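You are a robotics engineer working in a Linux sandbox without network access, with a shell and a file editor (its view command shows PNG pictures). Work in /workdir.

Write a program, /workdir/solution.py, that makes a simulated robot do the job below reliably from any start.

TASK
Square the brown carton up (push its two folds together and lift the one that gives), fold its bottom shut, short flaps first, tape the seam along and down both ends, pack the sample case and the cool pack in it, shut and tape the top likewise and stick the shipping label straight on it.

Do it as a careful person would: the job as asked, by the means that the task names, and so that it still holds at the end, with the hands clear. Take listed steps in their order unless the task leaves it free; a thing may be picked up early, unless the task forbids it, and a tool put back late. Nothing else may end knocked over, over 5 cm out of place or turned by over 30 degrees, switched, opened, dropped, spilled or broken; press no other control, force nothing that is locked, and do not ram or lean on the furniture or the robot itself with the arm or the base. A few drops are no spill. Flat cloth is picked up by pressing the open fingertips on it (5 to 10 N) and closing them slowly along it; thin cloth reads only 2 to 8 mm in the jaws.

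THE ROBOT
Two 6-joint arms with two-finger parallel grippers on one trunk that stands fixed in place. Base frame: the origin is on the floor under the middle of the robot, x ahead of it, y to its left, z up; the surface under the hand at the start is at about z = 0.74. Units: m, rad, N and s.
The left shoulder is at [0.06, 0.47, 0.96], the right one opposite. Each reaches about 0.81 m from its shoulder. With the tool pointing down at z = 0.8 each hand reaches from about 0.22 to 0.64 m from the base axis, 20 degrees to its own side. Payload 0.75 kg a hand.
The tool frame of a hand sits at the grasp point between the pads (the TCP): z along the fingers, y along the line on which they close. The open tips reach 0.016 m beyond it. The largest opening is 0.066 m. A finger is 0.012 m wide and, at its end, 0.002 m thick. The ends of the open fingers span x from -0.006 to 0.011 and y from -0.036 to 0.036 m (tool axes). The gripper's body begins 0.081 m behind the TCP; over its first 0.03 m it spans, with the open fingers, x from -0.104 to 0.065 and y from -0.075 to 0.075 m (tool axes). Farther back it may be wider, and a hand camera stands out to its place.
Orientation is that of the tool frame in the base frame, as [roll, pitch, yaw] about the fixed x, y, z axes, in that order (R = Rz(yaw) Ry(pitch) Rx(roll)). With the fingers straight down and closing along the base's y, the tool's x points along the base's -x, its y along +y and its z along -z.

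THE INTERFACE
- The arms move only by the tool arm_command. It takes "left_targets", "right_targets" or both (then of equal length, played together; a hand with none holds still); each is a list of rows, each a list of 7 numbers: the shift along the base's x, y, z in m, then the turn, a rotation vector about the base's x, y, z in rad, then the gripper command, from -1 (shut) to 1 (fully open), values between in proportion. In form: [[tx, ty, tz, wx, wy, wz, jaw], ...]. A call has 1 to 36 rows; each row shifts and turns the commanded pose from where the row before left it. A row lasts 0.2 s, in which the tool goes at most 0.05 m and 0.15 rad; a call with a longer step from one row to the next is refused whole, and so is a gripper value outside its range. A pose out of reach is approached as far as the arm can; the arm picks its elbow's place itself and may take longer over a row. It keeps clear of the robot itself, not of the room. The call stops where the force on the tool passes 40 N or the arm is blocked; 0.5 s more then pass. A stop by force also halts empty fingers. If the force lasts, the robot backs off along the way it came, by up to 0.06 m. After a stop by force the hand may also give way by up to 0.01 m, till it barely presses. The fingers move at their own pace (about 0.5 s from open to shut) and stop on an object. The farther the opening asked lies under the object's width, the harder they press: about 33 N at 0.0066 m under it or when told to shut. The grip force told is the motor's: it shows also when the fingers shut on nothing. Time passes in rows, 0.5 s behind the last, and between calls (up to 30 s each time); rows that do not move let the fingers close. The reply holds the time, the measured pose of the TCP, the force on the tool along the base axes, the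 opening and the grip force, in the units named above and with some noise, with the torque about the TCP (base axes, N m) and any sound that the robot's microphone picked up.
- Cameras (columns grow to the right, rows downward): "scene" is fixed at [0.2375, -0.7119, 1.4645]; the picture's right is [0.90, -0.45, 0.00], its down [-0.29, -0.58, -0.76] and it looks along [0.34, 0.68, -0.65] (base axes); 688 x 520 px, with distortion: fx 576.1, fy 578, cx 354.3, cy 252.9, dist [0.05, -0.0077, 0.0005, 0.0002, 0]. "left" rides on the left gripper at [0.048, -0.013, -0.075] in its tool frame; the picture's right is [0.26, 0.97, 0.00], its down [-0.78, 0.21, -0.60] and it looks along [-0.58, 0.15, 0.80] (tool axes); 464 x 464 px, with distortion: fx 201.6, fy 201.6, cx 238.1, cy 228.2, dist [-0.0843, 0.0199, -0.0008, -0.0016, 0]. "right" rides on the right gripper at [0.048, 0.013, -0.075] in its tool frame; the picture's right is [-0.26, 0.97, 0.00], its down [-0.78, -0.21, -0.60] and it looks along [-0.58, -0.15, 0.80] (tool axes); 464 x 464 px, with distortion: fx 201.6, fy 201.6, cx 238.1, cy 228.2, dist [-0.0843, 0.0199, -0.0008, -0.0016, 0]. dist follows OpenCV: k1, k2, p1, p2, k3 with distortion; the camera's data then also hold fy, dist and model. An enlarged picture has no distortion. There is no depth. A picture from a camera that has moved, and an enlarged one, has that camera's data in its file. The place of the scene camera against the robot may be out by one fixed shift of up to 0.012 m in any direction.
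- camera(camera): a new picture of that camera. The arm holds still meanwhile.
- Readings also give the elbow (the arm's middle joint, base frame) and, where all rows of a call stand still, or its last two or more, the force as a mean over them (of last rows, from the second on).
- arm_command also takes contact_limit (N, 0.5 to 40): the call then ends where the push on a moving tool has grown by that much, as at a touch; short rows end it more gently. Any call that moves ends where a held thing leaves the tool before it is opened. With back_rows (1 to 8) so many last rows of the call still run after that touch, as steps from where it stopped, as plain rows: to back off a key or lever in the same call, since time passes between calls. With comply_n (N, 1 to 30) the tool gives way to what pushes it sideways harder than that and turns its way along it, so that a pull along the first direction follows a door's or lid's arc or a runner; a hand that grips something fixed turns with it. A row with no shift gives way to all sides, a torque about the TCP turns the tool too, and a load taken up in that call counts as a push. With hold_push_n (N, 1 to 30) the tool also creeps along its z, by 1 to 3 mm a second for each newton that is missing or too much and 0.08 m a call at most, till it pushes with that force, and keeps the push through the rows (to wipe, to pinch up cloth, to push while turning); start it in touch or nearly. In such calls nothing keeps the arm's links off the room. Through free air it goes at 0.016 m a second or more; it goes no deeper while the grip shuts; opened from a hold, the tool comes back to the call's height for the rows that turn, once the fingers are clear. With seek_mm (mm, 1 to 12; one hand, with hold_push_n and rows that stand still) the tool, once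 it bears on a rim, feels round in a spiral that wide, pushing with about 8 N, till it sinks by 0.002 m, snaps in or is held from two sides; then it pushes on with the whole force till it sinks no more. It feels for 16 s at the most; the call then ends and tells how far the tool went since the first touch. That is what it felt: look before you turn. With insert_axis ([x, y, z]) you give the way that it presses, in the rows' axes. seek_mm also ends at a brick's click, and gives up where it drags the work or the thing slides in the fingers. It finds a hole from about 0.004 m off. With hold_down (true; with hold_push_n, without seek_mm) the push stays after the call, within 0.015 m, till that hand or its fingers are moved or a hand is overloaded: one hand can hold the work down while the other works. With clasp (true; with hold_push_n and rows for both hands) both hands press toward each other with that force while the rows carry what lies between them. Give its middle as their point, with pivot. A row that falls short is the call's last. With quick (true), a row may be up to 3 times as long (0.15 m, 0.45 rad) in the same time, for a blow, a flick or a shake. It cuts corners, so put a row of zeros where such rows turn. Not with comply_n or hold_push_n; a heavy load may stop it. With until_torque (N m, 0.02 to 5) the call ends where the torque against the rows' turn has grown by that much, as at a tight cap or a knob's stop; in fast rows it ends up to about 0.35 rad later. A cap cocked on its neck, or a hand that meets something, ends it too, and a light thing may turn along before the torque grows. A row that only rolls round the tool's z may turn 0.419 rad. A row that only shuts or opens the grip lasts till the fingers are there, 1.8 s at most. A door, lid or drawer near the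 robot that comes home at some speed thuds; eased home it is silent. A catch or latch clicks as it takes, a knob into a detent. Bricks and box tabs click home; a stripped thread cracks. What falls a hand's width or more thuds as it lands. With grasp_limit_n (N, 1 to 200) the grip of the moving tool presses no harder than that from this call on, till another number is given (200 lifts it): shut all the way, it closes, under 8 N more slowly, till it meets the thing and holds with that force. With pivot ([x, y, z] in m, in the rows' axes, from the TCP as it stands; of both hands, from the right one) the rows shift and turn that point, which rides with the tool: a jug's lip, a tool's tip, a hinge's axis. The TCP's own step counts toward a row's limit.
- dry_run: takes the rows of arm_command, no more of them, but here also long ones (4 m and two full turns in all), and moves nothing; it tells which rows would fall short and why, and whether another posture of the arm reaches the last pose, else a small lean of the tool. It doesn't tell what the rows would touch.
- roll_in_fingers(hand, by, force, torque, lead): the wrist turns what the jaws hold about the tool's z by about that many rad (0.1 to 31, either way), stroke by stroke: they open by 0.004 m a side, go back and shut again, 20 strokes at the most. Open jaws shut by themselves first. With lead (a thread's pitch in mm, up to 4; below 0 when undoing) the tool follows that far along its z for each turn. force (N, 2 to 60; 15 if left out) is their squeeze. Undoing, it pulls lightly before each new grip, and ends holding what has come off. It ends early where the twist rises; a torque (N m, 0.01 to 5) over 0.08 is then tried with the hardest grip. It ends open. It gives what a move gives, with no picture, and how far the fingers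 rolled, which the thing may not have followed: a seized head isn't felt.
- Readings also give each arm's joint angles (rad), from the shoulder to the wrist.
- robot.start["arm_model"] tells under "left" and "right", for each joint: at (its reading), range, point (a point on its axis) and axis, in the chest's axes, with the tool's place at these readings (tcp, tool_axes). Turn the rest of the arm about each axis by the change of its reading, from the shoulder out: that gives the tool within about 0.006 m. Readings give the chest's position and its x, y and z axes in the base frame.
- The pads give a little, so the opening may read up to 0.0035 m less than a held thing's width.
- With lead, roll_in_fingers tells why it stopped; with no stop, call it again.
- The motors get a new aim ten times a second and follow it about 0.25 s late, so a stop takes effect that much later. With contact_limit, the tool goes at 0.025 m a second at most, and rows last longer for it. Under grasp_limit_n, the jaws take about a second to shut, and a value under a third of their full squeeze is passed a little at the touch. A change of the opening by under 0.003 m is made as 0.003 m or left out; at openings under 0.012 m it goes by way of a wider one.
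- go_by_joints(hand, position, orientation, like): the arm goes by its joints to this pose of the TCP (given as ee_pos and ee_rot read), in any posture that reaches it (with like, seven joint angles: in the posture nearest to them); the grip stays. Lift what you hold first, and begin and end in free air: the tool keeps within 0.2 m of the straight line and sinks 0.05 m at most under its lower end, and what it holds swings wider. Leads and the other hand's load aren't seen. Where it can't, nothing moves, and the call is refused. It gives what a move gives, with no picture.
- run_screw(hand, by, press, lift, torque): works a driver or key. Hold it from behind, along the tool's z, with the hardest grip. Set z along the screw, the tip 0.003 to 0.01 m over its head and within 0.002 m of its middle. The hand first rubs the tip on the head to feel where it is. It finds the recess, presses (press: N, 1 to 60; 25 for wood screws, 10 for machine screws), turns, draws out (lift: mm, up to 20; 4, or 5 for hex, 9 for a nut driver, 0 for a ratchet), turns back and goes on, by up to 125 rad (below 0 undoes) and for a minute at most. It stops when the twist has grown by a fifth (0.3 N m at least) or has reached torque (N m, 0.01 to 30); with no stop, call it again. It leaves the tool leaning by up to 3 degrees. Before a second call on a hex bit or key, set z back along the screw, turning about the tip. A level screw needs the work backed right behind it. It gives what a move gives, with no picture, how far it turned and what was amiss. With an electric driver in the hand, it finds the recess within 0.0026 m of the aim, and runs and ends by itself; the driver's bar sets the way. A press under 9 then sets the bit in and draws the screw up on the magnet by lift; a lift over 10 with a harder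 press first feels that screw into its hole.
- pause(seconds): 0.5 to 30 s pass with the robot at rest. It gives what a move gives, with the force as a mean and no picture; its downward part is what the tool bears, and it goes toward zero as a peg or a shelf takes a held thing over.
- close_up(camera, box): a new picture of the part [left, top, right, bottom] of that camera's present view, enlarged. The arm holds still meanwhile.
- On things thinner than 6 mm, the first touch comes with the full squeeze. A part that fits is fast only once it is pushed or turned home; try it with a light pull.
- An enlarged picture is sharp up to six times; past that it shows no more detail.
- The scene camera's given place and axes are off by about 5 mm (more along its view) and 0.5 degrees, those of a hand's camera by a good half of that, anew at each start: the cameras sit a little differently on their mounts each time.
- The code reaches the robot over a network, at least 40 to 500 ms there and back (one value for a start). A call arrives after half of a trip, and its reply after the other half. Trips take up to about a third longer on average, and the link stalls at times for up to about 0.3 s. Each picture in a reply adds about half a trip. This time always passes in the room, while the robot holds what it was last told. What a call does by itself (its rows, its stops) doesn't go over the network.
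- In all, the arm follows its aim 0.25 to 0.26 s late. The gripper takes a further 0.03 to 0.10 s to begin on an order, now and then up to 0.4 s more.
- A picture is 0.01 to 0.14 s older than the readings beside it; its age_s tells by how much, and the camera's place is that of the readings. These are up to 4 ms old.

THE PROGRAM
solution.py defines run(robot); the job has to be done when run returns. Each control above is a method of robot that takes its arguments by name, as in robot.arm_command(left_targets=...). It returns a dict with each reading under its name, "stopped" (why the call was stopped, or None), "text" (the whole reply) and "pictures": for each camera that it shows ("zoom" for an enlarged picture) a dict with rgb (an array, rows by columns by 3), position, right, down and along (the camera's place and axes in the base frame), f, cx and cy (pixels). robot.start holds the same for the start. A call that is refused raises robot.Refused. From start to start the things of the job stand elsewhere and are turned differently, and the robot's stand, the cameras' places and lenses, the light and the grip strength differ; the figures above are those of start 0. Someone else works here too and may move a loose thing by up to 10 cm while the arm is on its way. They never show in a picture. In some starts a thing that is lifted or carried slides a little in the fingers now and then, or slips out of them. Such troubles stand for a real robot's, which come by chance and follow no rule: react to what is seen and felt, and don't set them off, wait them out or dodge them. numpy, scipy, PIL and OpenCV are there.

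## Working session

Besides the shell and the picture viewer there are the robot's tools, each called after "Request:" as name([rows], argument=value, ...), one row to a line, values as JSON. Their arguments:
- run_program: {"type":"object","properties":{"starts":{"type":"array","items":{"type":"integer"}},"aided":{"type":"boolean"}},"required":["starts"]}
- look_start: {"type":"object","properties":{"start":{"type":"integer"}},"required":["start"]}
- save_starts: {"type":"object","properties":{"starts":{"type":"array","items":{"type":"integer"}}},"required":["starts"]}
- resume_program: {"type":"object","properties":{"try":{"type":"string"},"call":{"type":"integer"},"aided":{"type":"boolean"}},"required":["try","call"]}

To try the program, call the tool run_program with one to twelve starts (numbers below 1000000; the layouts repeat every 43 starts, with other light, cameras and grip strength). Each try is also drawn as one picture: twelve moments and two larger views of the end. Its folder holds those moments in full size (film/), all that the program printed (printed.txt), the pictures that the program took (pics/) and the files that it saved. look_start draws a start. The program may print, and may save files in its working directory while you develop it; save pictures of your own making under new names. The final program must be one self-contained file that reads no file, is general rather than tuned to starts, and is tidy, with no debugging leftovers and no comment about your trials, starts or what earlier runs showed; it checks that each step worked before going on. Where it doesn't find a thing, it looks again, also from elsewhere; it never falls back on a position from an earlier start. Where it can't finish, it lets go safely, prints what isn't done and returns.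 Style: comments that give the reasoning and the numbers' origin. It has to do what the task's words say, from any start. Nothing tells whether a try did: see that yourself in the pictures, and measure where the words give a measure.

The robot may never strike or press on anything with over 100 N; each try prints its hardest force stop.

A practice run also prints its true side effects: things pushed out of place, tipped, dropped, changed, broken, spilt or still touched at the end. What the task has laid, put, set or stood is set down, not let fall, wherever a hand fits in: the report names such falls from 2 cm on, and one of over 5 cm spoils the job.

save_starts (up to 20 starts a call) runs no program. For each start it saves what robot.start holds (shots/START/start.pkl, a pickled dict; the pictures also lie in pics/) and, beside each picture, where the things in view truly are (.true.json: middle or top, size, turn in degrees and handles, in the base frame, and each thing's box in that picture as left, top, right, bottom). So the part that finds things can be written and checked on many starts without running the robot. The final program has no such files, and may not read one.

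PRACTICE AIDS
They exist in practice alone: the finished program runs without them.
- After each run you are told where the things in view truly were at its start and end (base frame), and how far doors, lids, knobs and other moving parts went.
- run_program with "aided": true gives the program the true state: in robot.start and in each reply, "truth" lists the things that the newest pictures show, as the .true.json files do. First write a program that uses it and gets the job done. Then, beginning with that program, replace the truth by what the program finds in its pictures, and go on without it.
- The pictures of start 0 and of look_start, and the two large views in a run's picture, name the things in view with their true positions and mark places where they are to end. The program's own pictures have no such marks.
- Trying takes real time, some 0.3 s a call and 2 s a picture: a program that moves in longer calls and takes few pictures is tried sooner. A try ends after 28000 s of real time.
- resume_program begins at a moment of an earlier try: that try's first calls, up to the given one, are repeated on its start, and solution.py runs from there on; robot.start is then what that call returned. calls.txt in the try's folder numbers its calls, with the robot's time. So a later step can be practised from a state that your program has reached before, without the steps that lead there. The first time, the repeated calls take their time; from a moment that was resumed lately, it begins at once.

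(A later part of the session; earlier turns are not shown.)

```bash
cd /workdir; for r in 3157 3169; do sed -n '/## LIES/,$p' runs/115_start$r/log.txt | grep -v 'saw carton\|MISSED carton' | cut -c1-170 | head -12; done;  sed -n '/## LIES/,$p' runs/115_start3143/log.txt | grep -v 'saw carton\|MISSED carton\|MISSED tape gun [lr] ' | cut -c1-150 | head -64
```

```text
## LIES [424 -418 789] yaw171 tilt90 handle[92 -15 -17] 238
  MOVED tape gun [-72 67]
  [241] MISSED tape gun slr 0.05/9 0.18/24 0.24/33 0.16/26 0.25/26 0.24/24 0.24/25 0.53/54 0.53/54 0.53/54 
  JUMP tape gun [-77 49]
  [245] saw tape gun rs 0.05/11 0.24/42 0.24/47 0.24/43 0.21/28 0.22/29 0.41/42 0.75/108 [419 -436] 170 e[-5 -18 -20] -0.9
  [248] MISSED tape gun rs 0.44/96 0.13/33 0.25/55 0.25/55 0.16/29 0.13/20 0.40/57 0.44/96 0.44/96 0.44/96 
Could not: the tape gun is not in the right hand
  RETRY 256 [0.08 0.03 0.   0.17]
  [256]  |l[308 175 1046] e[0 0 7] F[0 -1 -1] w66 |r[477 -431 772] e[-1 -1 -1] F[1 0 2] w66 C[381 -210 864] y-3 t90 bb:53 bt:1 bw:88 fb:53 lb:94 rb:93 
  [271] saw tape gun slr 0.61/71 [415 -436] 171 e[-3 -19 -20] -0.2
  [274] MISSED tape gun rs 0.47/103 0.19/42 0.26/59 0.15/32 0.10/19 0.13/23 0.41/58 0.47/104 0.46/101 0.46/101 
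Could not: the tape gun is not in the right hand
## LIES [333 -374 789] yaw-165 tilt90 handle[90 24 -17] 235
  MOVED tape gun [-128 14]
  JUMP tape gun [-123 1]
  [238] saw tape gun slr 0.08/13 0.27/38 0.10/17 0.15/20 0.29/32 0.24/27 0.41/32 0.76/94 [338 -387] -166 e[5 -13 -20] -0.9
  STOP 239 stopped in row 9 (right hand): the force on the tool passed its limit at 40 N (the readings are from after the stop); the commanded pose is now the measured on
Could not: stopped in row 9 (right hand): the force on the tool passed its limit at 40 N (the readings are from after the stop); the commanded pose is now the measured on
  RETRY 239 [-0.76 -1.   -1.16  0.12]
  [239]  |l[309 179 1036] e[0 0 0] F[1 0 1] w66 |r[388 -357 820] e[0 0 0] F[1 0 -2] w48 C[382 -214 864] y-2 t90 bb:53 bw:88 fb:53 lb:92 rb:92 
  [254] saw tape gun slr 0.74/90 [338 -385] -164 e[6 -13 -20] -0.9
  [258] MISSED tape gun rs 0.46/99 0.18/37 0.22/47 0.32/73 0.19/25 0.38/51 0.39/52 0.45/97 0.46/99 0.25/47 
Could not: the right hand is held up
  RETRY 262 [-0.76 -1.   -1.17  0.25]
## LIES [358 -282 769] yaw-159 tilt0 handle[81 50 0] 259
  MOVED tape gun [-175 193]
  JUMP tape gun [-177 191]
  [262] saw tape gun slr 0.00/1 0.81/118 [356 -284] -159 e[-2 -2 0] 0.5
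  [266] saw tape gun rs 0.82/162 [356 -283] -159 e[-2 -1 0] 0.2
Could not: the tape gun is not in the right hand
  RETRY 277 [-0.66 -0.88 -1.16  0.19]
  [277]  |l[309 177 1037] e[-2 2 1] F[1 -1 0] w66 |r[407 -248 773] e[3 0 0] F[0 0 0] w66 C[398 -175 864] y0 t90 bb:53 bw:87 fb:53 lb:93 rb:92 
  [293] saw tape gun slr 0.79/115 [355 -282] -158 e[-2 -1 0] 0.6
  [297] saw tape gun rs 0.82/169 [356 -282] -159 e[-1 -1 0] 0.3
Could not: the tape gun is not in the right hand
  RETRY 309 [-0.67 -0.88 -1.16  0.18]
  [309]  |l[312 174 1037] e[2 0 1] F[-1 0 1] w66 |r[400 -247 771] e[-3 0 -1] F[2 0 1] w65 C[398 -175 864] y0 t90 bb:53 bw:87 fb:53 lb:93 rb:92 
  [325] saw tape gun slr 0.84/118 [355 -281] -157 e[-1 -2 0] -0.0
  [329] saw tape gun rs 0.81/163 [355 -281] -157 e[-1 -2 0] -0.3
  [360] saw tape gun rs 0.86/181 [542 -480] -15 e[-4 -3 0] -0.9
## BACK [546 -477 769] yaw-14 tilt0 handle[-95 6 0] 360
  [363] saw tape gun rs 0.97/199 [543 -480] -15 e[-3 -3 0] -0.6
  approach {'r': (-15, 25)}
  [368] saw tape gun rs 0.87/217 [542 -480] -15 e[-4 -3 0] -0.6
  [379] held 1.00/106 d[-6 0 1] [0 2 0] est[264 -486 -122] s45 true[264 -480 -120] s45 o-20/-21 T0.20 w22
  RETRY 382 [0.25 0.25 0.25 0.25]
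  [382]  |l[309 173 1046] e[0 0 8] F[1 0 0] w66 |r[415 -354 965] e[-2 1 3] F[1 0 0] w60 C[398 -175 864] y0 t90 bb:53 bw:87 fb:53 lb:93 rb:92 
## LIES [374 -379 827] yaw179 tilt90 handle[49 -1 81] 396
  [399] MISSED tape gun slr 0.01/3 0.10/20 0.12/24 0.14/22 0.21/22 0.21/22 0.20/21 0.39/47 0.38/46 0.39/47 
  [403] MISSED tape gun rs 0.04/11 0.12/25 0.13/26 0.12/25 0.28/45 0.28/45 0.09/13 0.19/32 0.13/23 0.17/34 
  [407] MISSED tape gun rs 0.00/0 0.25/4 0.38/6 0.33/6 0.11/4 0.26/5 0.00/0 0.19/3 0.28/5 0.17/5 
  [411] MISSED tape gun rs 0.00/0 0.50/17 0.50/17 0.21/14 0.35/14 0.26/14 0.16/10 0.33/16 0.50/21 0.28/7 
  [418] MISSED tape gun lrs 0.00/0 0.27/12 0.27/13 0.24/5 0.30/14 0.17/11 0.28/18 0.54/22 0.00/0 0.42/13 
  [422] MISSED tape gun ls 0.00/0 0.50/17 0.49/18 0.21/14 0.36/14 0.26/6 0.17/11 0.51/21 0.51/21 0.24/5 
  [426] MISSED tape gun ls 0.00/0 0.47/18 0.49/17 0.21/14 0.36/14 0.22/10 0.15/10 0.54/22 0.51/21 0.24/6 
  [430] MISSED tape gun rs 0.10/24 0.22/57 0.24/42 0.25/43 0.13/20 0.21/32 0.19/29 0.11/19 0.15/29 0.14/25 
  [434] MISSED tape gun rs 0.00/0 0.16/21 0.11/17 0.15/19 0.19/17 0.20/17 0.15/14 0.35/33 0.34/32 0.12/14 
Could not: the tape gun is not to be found
  RETRY 434 [-0.6  -0.6   0.25  0.25]
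  [434]  |l[307 174 1036] e[0 0 2] F[1 -1 0] w66 |r[308 -354 1037] e[0 0 0] F[-3 -2 -1] w66 C[398 -175 864] y0 t90 bb:53 bw:87 fb:53 lb:93 rb:92 
  [447] MISSED tape gun slr 0.01/2 0.14/28 0.09/18 0.09/18 0.22/23 0.21/22 0.19/20 0.37/46 0.42/50 0.42/50 
  [451] MISSED tape gun rs 0.04/11 0.12/26 0.12/25 0.11/24 0.29/47 0.30/48 0.41/48 0.19/33 0.32/37 0.15/31 
  [455] MISSED tape gun rs 0.00/0 0.16/3 0.33/6 0.20/3 0.17/5 0.40/6 0.25/4 0.20/7 0.24/4 0.38/6 
  [459] MISSED tape gun rs 0.00/0 0.26/13 0.37/13 0.16/11 0.35/14 0.19/7 0.20/13 0.45/19 0.48/20 0.22/5 
  [466] MISSED tape gun lrs 0.00/0 0.28/13 0.30/13 0.21/7 0.31/14 0.17/11 0.17/11 0.33/16 0.45/21 0.32/8 
  [470] MISSED tape gun ls 0.00/0 0.52/17 0.35/12 0.19/13 0.35/14 0.34/13 0.34/18 0.45/19 0.50/21 0.30/7 
  [474] MISSED tape gun ls 0.00/0 0.50/17 0.35/12 0.19/13 0.35/14 0.31/11 0.35/14 0.46/19 0.49/20 0.30/7 
  [478] MISSED tape gun rs 0.11/26 0.19/45 0.24/38 0.24/42 0.14/21 0.18/26 0.07/10 0.16/29 0.11/18 0.15/29 
  [482] MISSED tape gun rs 0.00/0 0.00/0 0.23/22 0.10/16 0.20/17 0.18/16 0.14/13 0.36/33 0.34/32 0.16/18 
Could not: the tape gun is not to be found
  RETRY 482 [-0.6  -0.6   0.25  0.25]
  [482]  |l[308 176 1036] e[-1 1 0] F[2 -4 0] w66 |r[310 -354 1035] e[0 0 0] F[-2 0 -2] w66 C[398 -175 864] y0 t90 bb:53 bw:87 fb:53 lb:93 rb:92 
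  [495] MISSED tape gun slr 0.02/4 0.10/20 0.10/20 0.06/11 0.19/20 0.20/21 0.21/22 0.40/48 0.41/49 0.39/47 
  [499] MISSED tape gun rs 0.16/41 0.15/40 0.15/40 0.12/32 0.16/25 0.12/17 0.06/10 0.16/30 0.17/32 0.28/41 
  JUMP tape gun [-61 81]
  [503] saw tape gun rs 0.01/3 0.29/53 0.29/53 0.29/52 0.17/20 0.19/22 0.17/20 0.77/85 [481 -399] -179 e[-2 -21 -20] -0.1
  [506] saw tape gun rs 0.56/86 [482 -399] -181 e[-2 -21 -20] -1.8
Could not: the tape gun is not in the right hand
  RETRY 518 [-0.69 -0.88 -1.16  0.17]
  [518]  |l[308 177 1038] e[-2 1 3] F[1 -1 1] w66 |r[539 -381 772] e[0 2 -1] F[2 0 0] w66 C[398 -175 864] y0 t90 bb:53 bw:87 fb:53 lb:93 rb:92 
## LOST [475 -379 789] yaw-179 tilt90 handle[93 1 -17] 530
```

```bash
cd /workdir && wc -l src/*.py && sed -n 1,175p src/70_tape.py
```

```text
   121 src/10_math.py
   295 src/20_motion.py
   314 src/30_vision.py
   224 src/35_things.py
   327 src/40_cell.py
   332 src/50_carton.py
   165 src/60_flaps.py
   116 src/65_packing.py
   393 src/70_tape.py
   118 src/75_label.py
    48 src/85_job.py
    13 src/90_run.py
  2466 total
# ---------------------------------------------------------------- taping
# The gun stands on its edge in the plane of the seam and is drawn toward the robot: up the far wall, along the top,
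# down the near wall. Its slope is the angle by which the handle leans from the upright toward the robot.

# Whenever it slips, its weight swings it the same way out of its plane, so it is taken askew the other way.
GUN_PLANE = lean(0, 0, -1)
GUN_GRASP = Pose(V(-0.040, -0.017, -0.003), GUN_PLANE @ ry(rad(9)), SHUT)
# How far it may slip in the fingers (tool axes): anyhow, and at work, where it keeps to its plane.
GUN_SLIP = (0.005, 0.0005, 0.003, 0.02, 0.1, 0.12)
GUN_CREEP = (0.005, 0.0005, 0.001, 0.01, 0.006, 0.12)
GUN_SPOT = placed(0.45, -0.47, Gun.level, 0)        # straight ahead of the right shoulder
ROLLER = 0.0124
WALL = LENGTH / 2 + BOARD + ROLLER      # where the roller's axis is when it touches a short wall
TOP = BOARD / 2 + ROLLER                # and when it touches the shut long flaps
# The gun's slope at each short wall. With less, the shoulder cannot lift it at the far one, and the blade scrapes the near one.
SLOPE = {FAR: 0, NEAR: 55}
DROP = 0.044            # how far down the short walls the roller goes; the tape reaches 1 cm farther, as in the leaflet


def standing_up(lying, turn):
    """Poses that stand the gun on its edge while its nose rests on the table; lifted flat, it pivots in the fingers.
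    It keeps leaning to its plate, to land on that if it slips. A turn about the nose keeps the wrist off its limit."""
    nose, roller = Gun.roller - 0.029 * Z, drum(*Gun.roller[:2], 0.012, -0.029, 0.026)
    poses = [Pose(lying @ nose - R @ nose, R) for f in np.linspace(0, 1, 7)
             for R in [lying.R @ rz(rad(turn * f)) @ ry(rad(40 * f)) @ rx(rad(72 * f))]]
    return [pose.but(shift=(TABLE - (pose @ roller)[:, 2].min()) * Z) for pose in poses]


def gun_ways(lying, grasp):
    return {turn: [pose @ grasp for pose in poses + [poses[-1].but(shift=0.1 * Z)]]
            for turn in (0, -15, -30, -45, -60) for poses in [standing_up(lying, turn)]}


def towing_grasps(top):
    """Across either end of the lying gun's handle, leaning sideways and along it as far as the table and the roll allow.
    Else the shut fingers press on its top."""
    for roll, tilt, u, side in product((0, 20, -20, 30, -30, 38, -38), (0, 35, -16), (-0.057, -0.125), (-1, 1)):
        R = rx(rad(roll)) @ lean(tilt, 0, side)
        yield Pose(V(u, -0.017, 0) - 0.004 * R[:, 2], R, jaw_for(0.048))
    for tilt, azimuth in product((25, 45), range(0, 360, 30)):
        yield touching(top, Z, lean(tilt, azimuth, -1))


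def overturning(side, turn):
    """The way, in the lying gun's axes, of a hand that hangs it from the end of its handle, turns it so many degrees
    and lays it down nose first on its other side. It is 0.29 m from the fingers to the nose."""
    top = V(-0.055, -0.017, 0.28)
    raising = [Pose(V(x, -0.017, z), lean(0, 0, side), SHUT) for x, z in ((-0.135, -0.007), (-0.115, 0.1), (-0.075, 0.21))]
    turning = [Pose(top, rz(rad(turn * k / 3)) @ lean(0, 0, side), SHUT) for k in range(4)]
    laid = Pose(top, rz(rad(turn + 180))) @ Pose(-top, np.eye(3))
    laying = [laid @ Pose(V(x, -0.017, z), lean(30, 0, -side), SHUT)
              for x, z in ((-0.005, 0.275), (-0.005, 0.257), (-0.075, 0.243), (-0.135, 0.21), (-0.135, 0.1), (-0.135, 0.003))]
    wide = jaw_for(0.05)
    return [raising[0].but(shift=0.08 * Z, jaw=wide), raising[0].but(jaw=wide)] + raising + turning + laying


class Taping(Packing):
    gun_place = None        # where the gun belongs, while it is away from there
    bias = ZERO             # where the roller is reckoned to be less where it is, in the axes of the rim

    def hold_gun(self, grasp, lifted):
        self.hold('right', self.gun, grasp, 3.0 if lifted else 2.0, 0.03 * X if lifted else grasp.p, Gun.roller)

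    def towing_routes(self, goal):
        """Poses 4 cm apart that take the lying gun past the other things: straight, or along the table first."""
        here = self.gun.pose
        outline = V(*[here.inv() @ box @ (V(a, b, 0) * half) for box, half in self.gun.bounds() for a, b in product((-1, 0, 1), repeat=2)])
        lanes = {here.p[0], max(here.p[0] - 0.08, goal.p[0])}
        routes = [[here, goal]] + [[here] + [Pose(p, here.R) for p in (V(x, *goal.p[1:]), goal.p)] + [goal] for x in lanes]
        routes = [[pose for a, b in zip(route, route[1:]) for pose in dense([a, b], int(apart(a, b) / 0.04) + 1)[1:]] for route in routes]
        brushes = [np.maximum(0, 0.015 - self.gaps([(pose @ outline, np.zeros(len(outline))) for pose in route], [self.gun])).sum()
                   for route in routes]
        return [route for route, brush in zip(routes, brushes) if brush < min(brushes) + 0.01]

    def tow_gun(self, goal):
        """Slide the lying gun toward a pose, as far as one grip allows."""
        gun = self.gun
        for (share, enough), route in product(((1, 0.05), (0.7, 0.05), (0.4, 0), (0.15, TIGHT)), self.towing_routes(goal)):
            part = route[:1 + int(share * len(route))]
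            way = max(([take.but(shift=-0.045 * take.R[:, 2]), take] + [gun.pose.inv() @ pose @ take for pose in part[::-2][::-1]]
                       for take in towing_grasps(gun.rests[gun.rest].top)), key=lambda way: min(self.room_at('right', gun, [way]), 0.12))
            margin, q = self.rate('right', [gun.pose @ pose for pose in way], [gun])
            if margin > enough:
                break
        else:
            raise Trouble('the tape gun lies out of reach')
        back, take = way[:2]
        self.travel('right', gun.pose @ back, q)
        self.confirm(gun, ('right', 'scene'))
        self.settle(dict(right=gun.pose @ back))
        self.ease('right', gun.pose @ take)
        self.grip('right', SHUT, 20)
        if take.jaw != SHUT:
            self.check_grip('right', gun)
        hold = take.but(push=-12 * Z) if take.jaw == SHUT else take.but(shift=0.002 * Z, jaw=SHUT)
        self.bear(dict(right=[pose @ hold for pose in [gun.pose] + part]), 5, jam=0.04)
        gun.put(part[-1])
        self.move(dict(right=gun.pose @ take))
        self.move(dict(right=gun.pose @ back), step=0.015)

    def turn_gun_over(self):
        """In a grip of 10 N it pivots between the fingers, yet does not slide out."""
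        gun = self.gun
        ways = {(side, turn): overturning(side, turn) for turn in (180, -180, 150, -150) for side in (-1, 1)}
        choice = self.approach(gun, lambda: gun.pose, ('right', 'scene'), right=ways)['right']
        _, take, *way = [gun.pose @ pose for pose in ways[choice]]
        self.ease('right', take)
        self.grip('right', SHUT, 10)
        self.check_grip('right', gun)
        self.bear(dict(right=way), 3, jam=0.03)
        self.grip('right', take.jaw)
        self.move(dict(right=self.goal('right').but(shift=0.1 * Z)))
        gun.x = np.r_[gun.x[:2], gun.x[2] + rad(wrap(choice[1] + 180, 360)), Gun.ON_PLATE]

    def lay_gun_flat(self):
        """A push against the top of its roll tips the standing gun on its plate; it is past its balance after 4 cm."""
        gun = self.gun
        ways = {side: [tip_at(gun.rests[gun.rest].top + V(0, y, z), lean(0, 0, side)) for y, z in (
            (0.05, 0.05), (0.05, -0.014), (-0.035, -0.014), (-0.035, 0.05))] for side in (-1, 1)}
        _, *way = ways[self.approach(gun, lambda: gun.pose, ('right', 'scene'), right=ways)['right']]
        self.settle(dict(right=gun.pose @ way[0]), step=0.015)
        self.move(dict(right=[gun.pose @ pose for pose in way[1:]]), step=0.008)
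        gun.x = np.r_[(gun.pose @ (-0.075 * Y))[:2], gun.x[2], Gun.ON_PLATE]

    def retrieve_gun(self):
        """Dropped, the gun may roll to where it cannot be stood up, and it may land on its wrong side."""
        gun, goal = self.gun, self.gun_place or GUN_SPOT
        for _ in range(8):
            if apart(gun.pose, goal) > 0.035:
                self.tow_gun(goal)
            elif gun.rest == Gun.ON_HUB:
                self.turn_gun_over()
            elif gun.rest == Gun.ON_ROLL:
                self.lay_gun_flat()
            else:
                return
            self.find(gun, ('right', 'scene'))
        raise Trouble('the tape gun cannot be got back to its place')

    def take_gun(self):
        gun, take = self.gun, GUN_GRASP.but(jaw=jaw_for(0.05))

        def ways():
            return {turn: [take.but(shift=0.1 * Z), take] + [gun.pose.inv() @ pose for pose in way[::2] + way[-1:]]
                    for turn, way in gun_ways(gun.pose, GUN_GRASP).items()}

        if self.gun_place:      # it has left the hand
            self.find(gun)
        astray = gun.rest != Gun.ON_PLATE or self.gun_place and apart(gun.pose, self.gun_place) > 0.1
        if astray or self.room_at('right', gun, ways().values(), 1) < TIGHT:
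            self.retrieve_gun()
        turn = self.approach(gun, lambda: gun.pose, ('right', 'scene'), bend=1, right=ways())['right']
        self.settle(dict(right=gun.pose @ take.but(shift=0.05 * Z)))
        self.confirm(gun, ('right', 'scene'))
        self.ease('right', gun.pose @ take)
        self.grip('right', SHUT)
        self.check_grip('right', gun)
        self.gun_place, way = self.gun_place or gun.pose, gun_ways(gun.pose, GUN_GRASP)[turn]
        self.hold_gun(GUN_GRASP, False)
        self.move(dict(right=way[:-1]), step=0.02, turn=0.08)
        self.hold_gun(GUN_GRASP, True)
        self.move(dict(right=way[-2].but(shift=0.04 * Z)))
        self.check_gun(GUN_SLIP)

    def check_gun(self, spread):
        if not self.measure_held('right', spread) or abs(rotvec(GUN_PLANE.T @ self.arm['right'].held[1].R)[1]) > rad(16):
            raise Trouble('the tape gun has slipped out of its plane')

    def carry_low(self, end):
        """The deeper the gun falls, the farther it rolls. So it comes down as close beside the carton as there is room,
        and goes the rest of the way just over the table."""
        beside = (self.carton.pose.p + V(0.04, -0.16, 0) - end @ self.arm['right'].point) * V(1, 1, 0)
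        for share in (1, 0.8, 0.6, 0.3, 0):
            low = end.but(shift=share * beside)
            way = [low.but(shift=(self.carton.rim.p[2] - TABLE - 0.015) * Z), low, end]
```

```bash
cd /workdir && grep -n "class Gun" src/35_things.py && sed -n "$(grep -n 'Rest = ' src/35_things.py | head -1 | cut -d: -f1),\$p" src/35_things.py | head -190; cat dev/x7.py
```

```text
87:class Gun(Thing):
Rest = namedtuple('Rest', 'pose solids share top')


def block(middle, half, axes=np.eye(3)):
    return middle + (CUBE * half) @ axes


def drum(u, v, radius, low, high):
    a = np.arange(24) * np.pi / 12
    return np.vstack([np.column_stack([u + radius * np.cos(a), v + radius * np.sin(a), np.full(24, w)]) for w in (low, high)])


def fingers(tool, width):
    """The last 25 mm of both fingers."""
    sections = ((TIP, (-0.0012, 0.0088), 0.002), (TIP - 0.025, (-0.006, 0.0147), 0.0094))
    return [('black', tool @ V(*[(x, s * (width / 2 + y), z) for z, xs, thick in sections for x in xs for y in (0, thick)]))
            for s in (1, -1)]


class Thing:
    """A rigid thing that lies on the table. x holds its place and yaw, and for some things more."""
    level = TABLE           # the height of its frame
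    turns = rad(np.arange(-180, 180, 20))       # the turns from its last yaw that a search tries
    loose = V(0.02, 0.02, 0.15)         # how far x may have changed since it was last seen
    solids, boxes = [], []              # in its own axes: what it looks like, and what the hands must keep out of
    least_share = 0.6       # of its outline that has to be met
    thickness = 0           # between the fingers

    def __init__(self, name):
        self.name, self.x, self.seen = name, np.zeros(len(self.loose)), False

    def frame(self, x):
        return placed(x[0], x[1], self.level, x[2])

    @property
    def pose(self):
        return self.frame(self.x)

    def put(self, pose):
        self.x = np.r_[pose.p[:2], pose.yaw, self.x[3:]]

    def guesses(self):
        """What a search starts from."""
        return [self.x]

    def share_needed(self, x):
        return self.least_share

    def shape(self, x):
        return self.shape_at(self.frame(x))

    def shape_at(self, pose):
        return [(colour, pose @ corners) for colour, corners in self.solids]

    def bounds(self):
        return [(self.pose @ Pose(V(*middle), np.eye(3)), V(*half)) for middle, half in self.boxes]


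class Item(Thing):
    """A box with rounded edges; x also holds the height of what it lies on."""
    turns = rad(np.arange(-80, 90, 20))
    loose = V(0.02, 0.02, 0.15, 0.002)

    def __init__(self, name, colour, size, radius):
        super().__init__(name)
        self.half, self.thickness = V(*size) / 2, size[1]
        self.x[3] = TABLE + 0.004
        bulges = ((1, 0, 0), (0, 1, 0), (0, 0, 1), (1, 1, 0), (1, 0, 1), (0, 1, 1))
        self.solids = [(colour, np.vstack([CUBE * (self.half - 0.0006 - radius + radius * unit(d)) for d in bulges]))]
        self.boxes = [(ZERO, self.half)]

    def frame(self, x):
        return placed(x[0], x[1], x[3] + self.half[2], x[2])


class Gun(Thing):
    """Axes: x from the handle to the roller, y to the blade's side, z along the roller, away from its side plate.
    x also tells how it rests; its pose is always that of a gun on its plate with the handle in the same place."""
    level = TABLE + 0.029
    roller = V(0.1415, -0.0505, 0)
    loose = V(0.02, 0.02, 0.15, 1e-6)
    thickness = 0.022
    solids = [('red', np.vstack([block(V(-0.0885, -0.017, 0), (0.0635, *half)) for half in ((0.009, 0.0135), (0.011, 0.0115))])),
              ('red', drum(0.037, 0.009, 0.0355, 0.0235, 0.0245)), ('roll', drum(0.037, 0.009, 0.053, -0.024, 0.0245))]
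    boxes = [((-0.089, -0.017, -0.006), (0.065, 0.012, 0.023)), ((0.027, 0.009, 0), (0.063, 0.054, 0.029)),
             ((0.115, -0.04, 0), (0.04, 0.024, 0.029))]
    # Dropped, it may land on its hub, where the plate hides the handle's root and most of the roll, or stand on its roll,
    # where the plate hides a third of the outline. For each rest: its true pose, what shows, the share to be met, its top.
    ON_PLATE, ON_HUB, ON_ROLL = range(3)
    uncovered = [('red', np.minimum(solids[0][1], (-0.036, 1, 1))),
                 ('roll', V(*[p for p in drum(0.037, 0.009, 0.053, -0.024, -0.0235) if p[1] > 0.02]))]
    rests = [Rest(Pose(ZERO, np.eye(3)), solids, 0.74, V(0.037, 0.009, 0.029)),
             Rest(Pose(V(0, -0.034, -0.002), ry(rad(-4)) @ rx(np.pi)), uncovered, 0.74, V(0.037, -0.03, 0.029)),
             Rest(Pose(V(0, -0.017, 0.02), ry(rad(-22)) @ rx(-SQUARE)), solids[::2], 0.55, V(0.038, -0.017, 0.078))]

    @property
    def rest(self):
        return round(self.x[3])

    def guesses(self):
        return [np.r_[self.x[:3], rest] for rest in range(3)]

    def share_needed(self, x):
        return self.rests[round(x[3])].share

    def shape(self, x):
        rest = self.rests[round(x[3])]
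        return [(colour, self.frame(x) @ rest.pose @ corners) for colour, corners in rest.solids]

    def bounds(self):
        return [(self.pose @ self.rests[self.rest].pose @ Pose(V(*middle), np.eye(3)), V(*half)) for middle, half in self.boxes]


class Label(Thing):
    """x runs from the bar code to the blue heading. In a hand that end droops."""
    solids = [('blue', block(V(0.0485, 0, 0), (0.0095, 0.0385, 1e-4))), ('white', block(V(-0.009, 0, 0), (0.048, 0.0385, 1e-4)))]
    boxes = [((0, 0, -0.015), (0.057, 0.038, 0.02))]
    least_share = 0.5


class FedLabel(Label):
    """Still on its feeder, which the bar code's end overhangs."""
    level = TABLE + 0.0746
    boxes = [((0.026, 0, -0.0375), (0.06, 0.06, 0.0375)), (ZERO, (0.057, 0.038, 0.001))]


class Carton(Thing):
    """x also holds the angle between a long and a short wall, and how far the upper and the lower flaps are folded in.
    It lies as a 'tube' on a long wall, stands on the 'legs' of its open flaps, lies on an 'end' or stands 'upright';
    that is the same as turned 'over', but for which end counts as the upper one."""
    turns = rad(np.arange(-75, 76, 15))
    loose = np.r_[0.02, 0.02, 0.15, rad(0.3), np.full(8, rad(0.2))]
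    least_share = 0.7

    def __init__(self, name):
        super().__init__(name)
        self.stance, self.x[2:4] = 'tube', (-SQUARE, rad(2))
        self.former = []        # while it is being turned: the state that it may fall back into

    @property
    def state(self):
        return self.stance, self.x, self.loose

    @state.setter
    def state(self, state):
        self.stance, self.x, self.loose = state

    def variants(self):
        """The states that a step which went wrong may have left."""
        states = self.former + [self.state]
        if self.stance == 'tube':
            changes = [dict(corner=(corner, 20)) for corner in (2, 40, 85)]
        elif self.stance == 'end' or self.former:
            changes = []
        else:
            short = np.maximum(self.upper[:LEFT], 75)
            changes = [dict(upper=(upper, 20)) for upper in (self.upper, (*short, *self.upper[LEFT:]), (*short, 45, 45))]
        for change in changes:
            self.expect(**change)
            states.append(self.state)
        return states

    def expect(self, stance=None, corner=None, upper=None, lower=None):
        """Angles are given in degrees, as what is expected and by how much that may be off."""
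        self.stance, self.x, self.loose = stance or self.stance, self.x.copy(), self.loose.copy()
        for part, angles in ((slice(3, 4), corner), (slice(4, 8), upper), (slice(8, 12), lower)):
            if angles is not None:
                self.x[part], self.loose[part] = rad(angles[0]), rad(angles[1])

    def frame(self, x, stance=None):
        spot, stance = placed(x[0], x[1], TABLE, x[2]), stance or self.stance
        if stance == 'tube':       # here x and y are the middle of the lower wall, and the bottom end faces the robot
            return spot @ Pose(V(WIDTH / 2 * np.cos(x[3]), 0, BOARD + WIDTH / 2 * np.sin(x[3])), rx(SQUARE))
        if stance == 'end':        # it leans by as much as it is out of square
            return spot @ Pose((LENGTH / 2 + BOARD) * Z, ry(-SQUARE) @ rz(SQUARE - x[3]))
        if stance == 'over':
            return spot @ Pose((HEIGHT + BOARD) / 2 * Z, ry(np.pi))
        return spot.but(shift=(HEIGHT / 2 + (FLAP if stance == 'legs' else BOARD / 2)) * Z)

    @property
    def spot(self):
        return placed(self.x[0], self.x[1], TABLE, self.x[2])

    @property
    def rim(self):
        """The middle between the hinges of the upper long flaps."""
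        return self.pose.but(shift=HEIGHT / 2 * Z)

    @property
    def upper(self):
# drop test: the gun is let go, hanging, beside the far end of the carton
def where(b):
    t=b.T['red tape gun']; return '%s yaw%d tilt%d handle%s'%(mm(t['centre']),t['yaw'],t['tilt'],mm(V(*t['handles'][0])-t['centre']))
def extra(b):
    g=np.random.default_rng(int(abs(b.carton.x[0])*1e7))
    b.bring(b.on_table(BENCH),.018,6)
    for k in range(3):
        b.take_gun(); b.bias=ZERO
        p=b.gun_at(g.uniform(.02,.1),0,g.uniform(5,35)).but(shift=V(0,-g.uniform(.17,.26),TABLE+g.uniform(.03,.08)-b.carton.rim.p[2]))
        b.travel('right',p); b.release('right',.06); b.pause(2); b.recover(); b.pic(); b.pic('right'); print('## LIES',where(b),b.n)
        ok=False
        for _ in range(3):
            try: b.return_gun(); ok=True; break
            except Trouble as e: print('Could not:',e); b.recover()
        print('## BACK' if ok else '## LOST',where(b),b.n)
        if not ok: break
```

```bash
cd /workdir && cat src/40_cell.py
```

```text
# ---------------------------------------------------------------- finding things and getting to them

CAMERAS = ('scene',) + HANDS
CAMERA = V(0.048, 0, -0.075)
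# Outermost points of the gripper's body in tool axes: finger rail, the block opposite the camera, camera, wrist.
BODY = V(*[(x, s * y, z) for s in (-1, 1) for x, y, z in (
    (0.02, 0.075, -0.081), (-0.02, 0.075, -0.081), (0, 0.075, -0.111), (-0.104, 0.025, -0.081), (-0.06, 0.025, -0.081),
    (-0.104, 0.025, -0.13), (0.065, 0.025, -0.065), (0.065, 0.025, -0.11), (0.03, 0.035, -0.15), (-0.03, 0.035, -0.15))])
FOREARM_RADIUS = 0.04
# Boxes (pose, half size) that are always there: the table, the trunk and the arms' feet on it. The robot's own parts
# include the 2 cm that it keeps off them, as dry_run shows.
TRUNK_FRONT = 0.202
ROOM = [(placed(0.72, 0, 0.24, 0), V(0.5, 1, 0.5)), (placed(0, 0, 0.41, 0), V(TRUNK_FRONT, 0.7, 0.415))] + [
    (placed(0.06, y, 0.83, 0), V(*half)) for y in (-0.47, 0.47) for half in ((0.135, 0.1, 0.025), (0.108, 0.085, 0.09))]
# Ways of looking at something, unlike each other: tilt, azimuth from the arm's own direction, roll (degrees).
GAZES = [(35, -45, 180), (20, 0, 90), (40, 45, 180), (30, 0, -90), (45, 0, 180), (40, -40, 120), (40, 40, -120),
         (10, 0, 180), (55, 0, 180), (50, -30, 0), (50, 30, 0)]
SWEEP = [V(x, y, TABLE) for y in (-0.1, 0.2, -0.45) for x in (0.55, 0.35)]
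# Margins are in rad of a joint or in tenths of a metre. A roomy one is as good as any; the boxes and the joints'
# ends are set with a little to spare, so a tight one still does.
ROOMY, TIGHT = 0.25, -0.04


def gaze(target, distance, R):
    """The tool pose whose camera looks along R's z at the target, in the part of the picture beyond the fingers."""
    tool = R @ ry(rad(16))
    return Pose(target - distance * R[:, 2] - tool @ CAMERA, tool, OPEN)


HOME = {h: gaze(V(0.38, y, TABLE), 0.4, lean(25, azimuth, -1)) for h, y, azimuth in (('left', 0.09, -50), ('right', -0.27, 50))}


def leaflet(foot):
    """The room that the leaflet may take up, leaning back from a line along the table."""
    return Pose(V(foot, -0.25, TABLE), ry(rad(26))) @ placed(0.1, 0, 0.15, 0), V(0.1, 0.35, 0.15)


def other(h):
    return HANDS[1 - HANDS.index(h)]


def apart(a, b):
    """How far the rim of a thing as large as the carton has moved between two poses."""
    return norm(a.p - b.p) + 0.1 * norm(rotvec(a.R @ b.R.T))


class Cell(Rig):
    """The robot with its cameras, and what it knows of the things on the table."""

    def __init__(self, robot):
        super().__init__(robot)
        self.optics = Optics(self.arm, {h: self.raw(h).inv() @ given_pose(robot.start['pictures'][h]) for h in HANDS})
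        self.carton, self.gun, self.label = Carton('carton'), Gun('tape gun'), FedLabel('shipping label')
        self.pack = Item('cool pack', 'blue', (0.14, 0.052, 0.034), 0.006)
        self.case = Item('sample case', 'orange', (0.13, 0.052, 0.054), 0.0025)
        self.things = [self.carton, self.pack, self.case, self.gun, self.label]
        self.fixtures, self.edge, self.gazes = ROOM, 0.2, 0

    # ---- keeping clear

    def cloud(self, h, q, jaw, tips=True):
        """Points on the arm and on what it holds, with the room that each needs around it."""
        arm = self.arm[h]
        half, (_, joints, _) = (jaw + 1) * 0.0165, arm.chain(q)
        points = [BODY, [(x, s * (half + y), z) for s in (-1, 1) for x, y, z in (
            (-0.015, 0.028, -0.06), (0.035, 0.028, -0.06), (-0.012, 0.018, -0.03), (0.02, 0.018, -0.03), (0.004, 0, TIP))[:4 + tips]]]
        if arm.held and tips:
            thing, grasp = arm.held
            points += [grasp.inv() @ block(V(*middle), V(*size)) for middle, size in thing.boxes]
        points = arm.tool(q) @ np.vstack(points)
        forearm = joints[3] + np.linspace(0, 0.8, 5)[:, None] * (joints[2] - joints[3])
        return np.vstack([points, forearm]), np.r_[np.zeros(len(points)), np.full(5, FOREARM_RADIUS)]

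    def gaps(self, clouds, skip=()):
        """For each cloud, its distance from the room and from the things that are not skipped."""
        skip = list(skip) + [arm.held[0] for arm in self.arm.values() if arm.held]
        # The leaflet stands behind the line of the label feeder, and behind the gun should that have rolled so far.
        boxes = self.fixtures + [leaflet(max(0.61, self.label.x[0], self.gun.x[0] + 0.08))]
        boxes += [box for thing in self.things if thing.seen and thing not in skip for box in thing.bounds()]
        points, radii = map(np.array, zip(*clouds))
        beyond = np.array([np.abs((points - pose.p) @ pose.R) - half for pose, half in boxes])
        return (np.linalg.norm(np.maximum(beyond, 0), axis=-1) + np.minimum(beyond.max(-1), 0) - radii).min(axis=(0, 2))

    def gap_to_partner(self, h, clouds):
        """For each cloud, its distance from the other arm, less the 2 cm that the robot keeps between them."""
        partner = self.arm[other(h)]
        points, radii = self.cloud(partner.name, partner.q, partner.goal.jaw)
        return V(*[(cdist(p, points) - r[:, None] - radii).min() - 0.02 for p, r in clouds])

    def rate(self, h, way, skip=(), bend=None):
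        """The least margin along a way, and the joint angles to begin it in. Only the fingertips, what they hold
        and the skipped things may touch anything. bend, 1 or -1, is the way the wrist has to be bent; it is not
        flipped while the hand holds something."""
        arm, way = self.arm[h], dense(way)
        first, bend = arm.solve(way[0]), np.sign(arm.q[4]) if arm.held else bend
        qs, margin = max((arm.follow(way, q) for q in (first, flipped(first)) if bend in (None, np.sign(q[4]))),
                         key=lambda t: min(t[1], ROOMY) - 0.02 * (t[0][0, 4] * arm.q[4] < 0))
        jaws = [arm.goal.jaw if pose.jaw is None else pose.jaw for pose in way]
        gap = self.gaps([self.cloud(h, q, jaw, tips=False) for q, jaw in zip(qs, jaws)], skip).min()
        return min(margin, 10 * gap, ROOMY), qs[0]

    def room_at(self, h, thing, ways, bend=None):
        """The margin on the best of some ways, given in the axes of a thing."""
        return max(self.rate(h, [thing.pose @ pose for pose in way], [thing], bend)[0] for way in ways)

    def travel(self, h, pose, q=None):
        """Go to a pose in free air by the first of some routes that keeps clear of everything."""
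        arm = self.arm[h]
        q = self.rate(h, [pose])[1] if q is None else q
        jaw = arm.goal.jaw if pose.jaw is None else pose.jaw
        home, best = arm.solve(HOME[h]), (-np.inf, None)

        def rising(q, steps):
            return [q] + [np.clip(arm.solve(arm.tool(q).but(shift=0.05 * k * Z), q), Q_LOW + 0.1, Q_HIGH - 0.1) for k in range(1, steps + 1)]

        # At home with the wrist flipped, the forearm and the hand are rolled nearly to their ends.
        rolled = V(*home[:3], np.copysign(2.8, arm.q[3] + q[3]), -home[4], np.copysign(2.8, arm.q[5] + q[5]))
        # By way of home a long thing would swing round and pivot in the fingers.
        vias = [[]] + [[via] for via in (home, rolled) if not arm.held or arm.held[0] is not self.gun and via[4] * q[4] > 0]
        for via, (up, down) in product(vias, sorted(product((0, 1, 2, 4), (0, 1, 3)), key=sum)):
            stops = rising(arm.q, up) + via + rising(q, down)[::-1]
            qs = [arm.q] + [a + (b - a) * k / n for a, b in zip(stops, stops[1:])
                            for n in [int(np.abs(b - a).max() / 0.08) + 1] for k in range(1, n + 1)]
            clouds = [self.cloud(h, w, jaw) for w in qs]
            gaps = np.minimum(self.gaps(clouds), self.gap_to_partner(h, clouds))
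            # Close to its ends a route need be no clearer than they are.
            along = np.r_[0, np.cumsum([np.abs(b[0] - a[0]).max() for a, b in zip(clouds, clouds[1:])])]
            # Where the wrist flips, the robot picks its own way.
            needed = np.where(np.abs(np.array(qs)[:, 4]) < 0.25, 0.05, 0.025)
            needed = np.minimum(needed, np.minimum(gaps[0] + 0.1 * along, gaps[-1] + 0.1 * (along[-1] - along))) - 0.004
            best = max(best, ((gaps - needed).min(), qs), key=lambda t: t[0])
            if best[0] >= 0:
                break
        if best[0] < -0.025:
            raise Trouble('there is no free way for the %s hand' % h)
        self.swing(h, best[1][1:], jaw)
        self.trim(h)

    def rest(self, *hands):
        for h in hands:
            if apart(self.goal(h), HOME[h]) > 0.03 and not self.arm[h].held:
                self.travel(h, HOME[h])

    def let_go(self):
        """Stop pushing and draw back; the right hand first, as the left one may be holding the carton for it."""
        for h in HANDS[::-1]:
            arm = self.arm[h]
            if arm.held and self.width(h) < arm.held[0].thickness - 0.006:
                self.release(h, 0.066)
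            if apart(self.goal(h), HOME[h]) > 0.03:
                here = self.read(h).but(jaw=SHUT if arm.held else jaw_for(min(0.066, self.width(h) + 0.02)))
                with suppress(Trouble):
                    self.move({h: [here, here.but(shift=0.13 * Z if arm.held else -0.05 * here.R[:, 2])]}, step=0.012)
                self.trim(h)
        self.rest(*HANDS[::-1])

    # ---- holding

    def hold(self, h, thing, grasp, weight=2.0, middle=ZERO, point=ZERO):
        """From now on the hand's moves allow for the thing's weight and bulk, and it pushes with that point of it."""
        arm = self.arm[h]
        arm.held, arm.load, arm.point = (thing, grasp), (weight, grasp.inv() @ middle), grasp.inv() @ point

    def release(self, h, width):
        arm = self.arm[h]
        arm.held, arm.load, arm.point = None, (0.0, ZERO), TIP * Z
        self.grip(h, jaw_for(width))

    def check_grip(self, h, thing):
        if abs(self.width(h) - thing.thickness) > 0.006:
            self.release(h, 0.066)
            raise Trouble('the %s is not in the %s hand' % (thing.name, h))

    def measure_held(self, h, spread):
        """See how the thing in a hand has slid and turned. spread: how far it may have, in the tool's axes."""
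        arm, view = self.arm[h], self.view(h)
        thing, grasp = arm.held
        self.check_grip(h, thing)
        view.blank(fingers(view.carrier, self.width(h)))
        # The gun's roll is left out: it is too like the card behind it.
        for pitch in (0, 2, -2, 4, -4):
            fit = Fit(lambda d: thing.shape_at(view.carrier @ nudged(d) @ grasp.inv())[:2], V(0, 0, 0, 0, pitch * spread[4], 0),
                      spread, [view], (40, 30, 20, 12, 8, 5, 3, 3), in_hand=True)
            if fit.share >= 0.5:
                arm.held, arm.point = (thing, grasp @ nudged(fit.x).inv()), nudged(fit.x) @ arm.point
                return True
        return False

    # ---- looking

    def view(self, name):
        return View(self.optics, name, self.call('camera', camera=name)['pictures'][name])

    def view_from_elsewhere(self, h, target, distance=0.3):
        """A picture of the target from the next place that the hand can get to, or None."""
        bearing = deg(np.arctan2(*(target - self.arm[h].shoulder)[1::-1]))
        for _ in GAZES:
            tilt, azimuth, roll = GAZES[self.gazes % len(GAZES)]
            pose = gaze(target, distance, lean(tilt, bearing + azimuth) @ rz(rad(roll)))
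            margin, q = self.rate(h, [pose])
            self.gazes += 1
            cloud = self.cloud(h, q, OPEN)
            if margin > 0.15 and cloud[0][:, 2].min() > TABLE + 0.11 and self.gaps([cloud]) > 0.03 and self.gap_to_partner(h, [cloud]) > 0.06:
                self.travel(h, pose, q)
                return self.view(h)
        return None

    def measure(self, thing, views, reaches=(20, 12, 8, 5, 3, 3), least=0):
        """Fit a thing to the pictures, where it is expected or else wherever it shows. Tells the share of its
        outline that was met, or 0 if it was not found."""
        def guesses():
            yield from [thing.x] * thing.seen
            for x in thing.guesses():
                yield from search(thing.shape, x, views, x[2] + thing.turns)

        for guess in guesses():
            fit = Fit(thing.shape, guess, thing.loose, views, reaches)
            # Each of its colours has to show: the gun's handle alone would fit either way round.
            if fit.met >= 30 and fit.each_met >= 8 and fit.spread[2] < rad(2.5):
                if fit.share >= max(least, thing.share_needed(guess)):
                    thing.x, thing.seen = fit.x, True
                    self.optics.learn(fit)
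                    return fit.share
                least = max(least, fit.share)
        return 0

    def look(self, thing, cameras=CAMERAS):
        """Hands that are close to the carton see only scraps of it; then a clear picture of the scene decides."""
        views = {name: self.view(name) for name in cameras}
        return self.measure(thing, list(views.values())) or thing is self.carton and self.measure(thing, [views['scene']], least=0.9)

    def find(self, thing, cameras=CAMERAS):
        """Look from where the cameras are, then from around the thing's last place, then all over the table.
        Tells if the first look was enough."""
        if self.look(thing, cameras):
            return True
        if any(self.goal(h).push.any() for h in HANDS):      # that hand must not wander off to look
            raise Trouble('the %s does not look as it should' % thing.name)
        for target in [thing.pose.p] * 2 * thing.seen + SWEEP:
            views = []
            for h in HANDS:
                if not self.arm[h].held:
                    views.append(self.view_from_elsewhere(h, target))
                    self.rest(h)
            views = [view for view in views if view] + [self.view('scene')]
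            if self.measure(thing, views) or any(self.measure(thing, [view], least=0.85) for view in views[:-1]):
                return False
        raise Trouble('the %s is not to be found' % thing.name)

    def confirm(self, thing, cameras=CAMERAS):
        """A last look just before touching a thing, as someone may have moved it while the hand was on its way."""
        before = thing.pose
        if self.look(thing, cameras) and apart(before, thing.pose) > 0.015:
            raise Trouble('the %s has been moved' % thing.name)

    def survey(self):
        """Find everything. The flat carton, seen by each hand in several postures, shows the cameras' faults."""
        for _ in range(3):
            self.rest(*HANDS)
            views = [self.view(name) for name in CAMERAS]
            rough = (30, 30, 20, 12, 8, 5, 3, 3)
            if not any(self.measure(self.carton, [view], rough) for view in views):
                self.find(self.carton)
            for h in HANDS:
                own = list(filter(None, [self.view_from_elsewhere(h, self.carton.pose.p) for _ in range(3)]))
                self.rest(h)
                views += own
                # The fingers in the picture show where the camera sits on the hand.
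                eye = self.optics.eye[h]
                eye.mount = eye.told
                shifts = [Fit(lambda x: fingers(view.carrier.but(shift=view.carrier.R @ x), self.width(h)), ZERO, [0.003] * 3,
                              [view], (12, 8, 5, 3, 3), in_hand=True).x for view in views if view.eye is eye]
                eye.mount = eye.told.but(shift=-np.median(shifts, 0))
            self.optics.forget()
            if self.measure(self.carton, views, rough):
                break
        else:
            raise Trouble('the pictures of the carton do not agree')
        for thing in self.things[1:]:
            if not self.measure(thing, views):
                self.find(thing)
        self.edge = table_edge(views)
        self.furnish()

    def furnish(self):
        """The tray lies under the two items."""
        tray = placed(*(self.pack.x[:2] + self.case.x[:2]) / 2, TABLE, self.case.x[2]), V(0.09, 0.11, 0.016)
        self.fixtures = ROOM + [tray]

    def on_table(self, spot, inside=0.095):
        """A spot, moved away from the robot if that is needed to have it so far inside the table's edge."""
        return spot.but(shift=max(0, self.edge + inside - spot.p[0]) * X)

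    def approach(self, thing, origin, cameras=CAMERAS, bend=None, **options):
        """Each hand has options, {choice: way}, the ways given in the axes origin(). It goes to the beginning of
        the best one and looks again, until the thing is found where it was expected. Tells the choices."""
        self.rest(*[h for h in HANDS if h not in options and not self.goal(h).push.any()])
        for _ in range(4):
            before, chosen = origin(), {}
            for h, ways in options.items():
                rated = {choice: self.rate(h, [before @ pose for pose in way], [thing], bend) for choice, way in ways.items()}
                # Among those with room enough, the earlier and the nearer ones are preferred.
                costs = [0.004 * k + 0.003 * np.abs(q - self.arm[h].q).max() - min(margin, 0.18) for k, (margin, q) in enumerate(rated.values())]
                chosen[h] = list(rated)[int(np.argmin(costs))]
                margin, q = rated[chosen[h]]
                if margin < TIGHT:
                    raise Trouble('the %s hand has no room to get at the %s' % (h, thing.name))
                if other(h) in options and other(h) not in chosen and self.gap_to_partner(h, [self.cloud(h, q, OPEN)]) < 0.02:
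                    self.rest(other(h))
                self.travel(h, before @ ways[chosen[h]][0], q)
            if self.find(thing, cameras) and apart(before, origin()) < 0.02:
                return chosen
        raise Trouble('the %s does not stay where it is seen' % thing.name)

    def fetch(self, h, thing, options):
        """Approach a thing that is to be carried off. Each choice has a way at the thing, in its axes, and a way
        where it is to go; the wrist has to be bent alike for both."""
        room = {(bend, choice): min(self.rate(h, [thing.pose @ pose for pose in here], [thing], bend)[0],
                                    self.rate(h, there, [thing, self.carton], bend)[0], 0.12)
                for bend in np.sign(self.arm[h].q[4]) * V(1, -1) for choice, (here, there) in options.items()}
        bend, best = max(room, key=room.get)
        if room[bend, best] < TIGHT:
            raise Trouble('the %s hand has no room to bring the %s' % (h, thing.name))
        return self.approach(thing, lambda: thing.pose, (h, 'scene'), bend, **{h: {
            choice: here for choice, (here, _) in options.items() if room[bend, choice] > room[bend, best] - 0.02}})[h]
```

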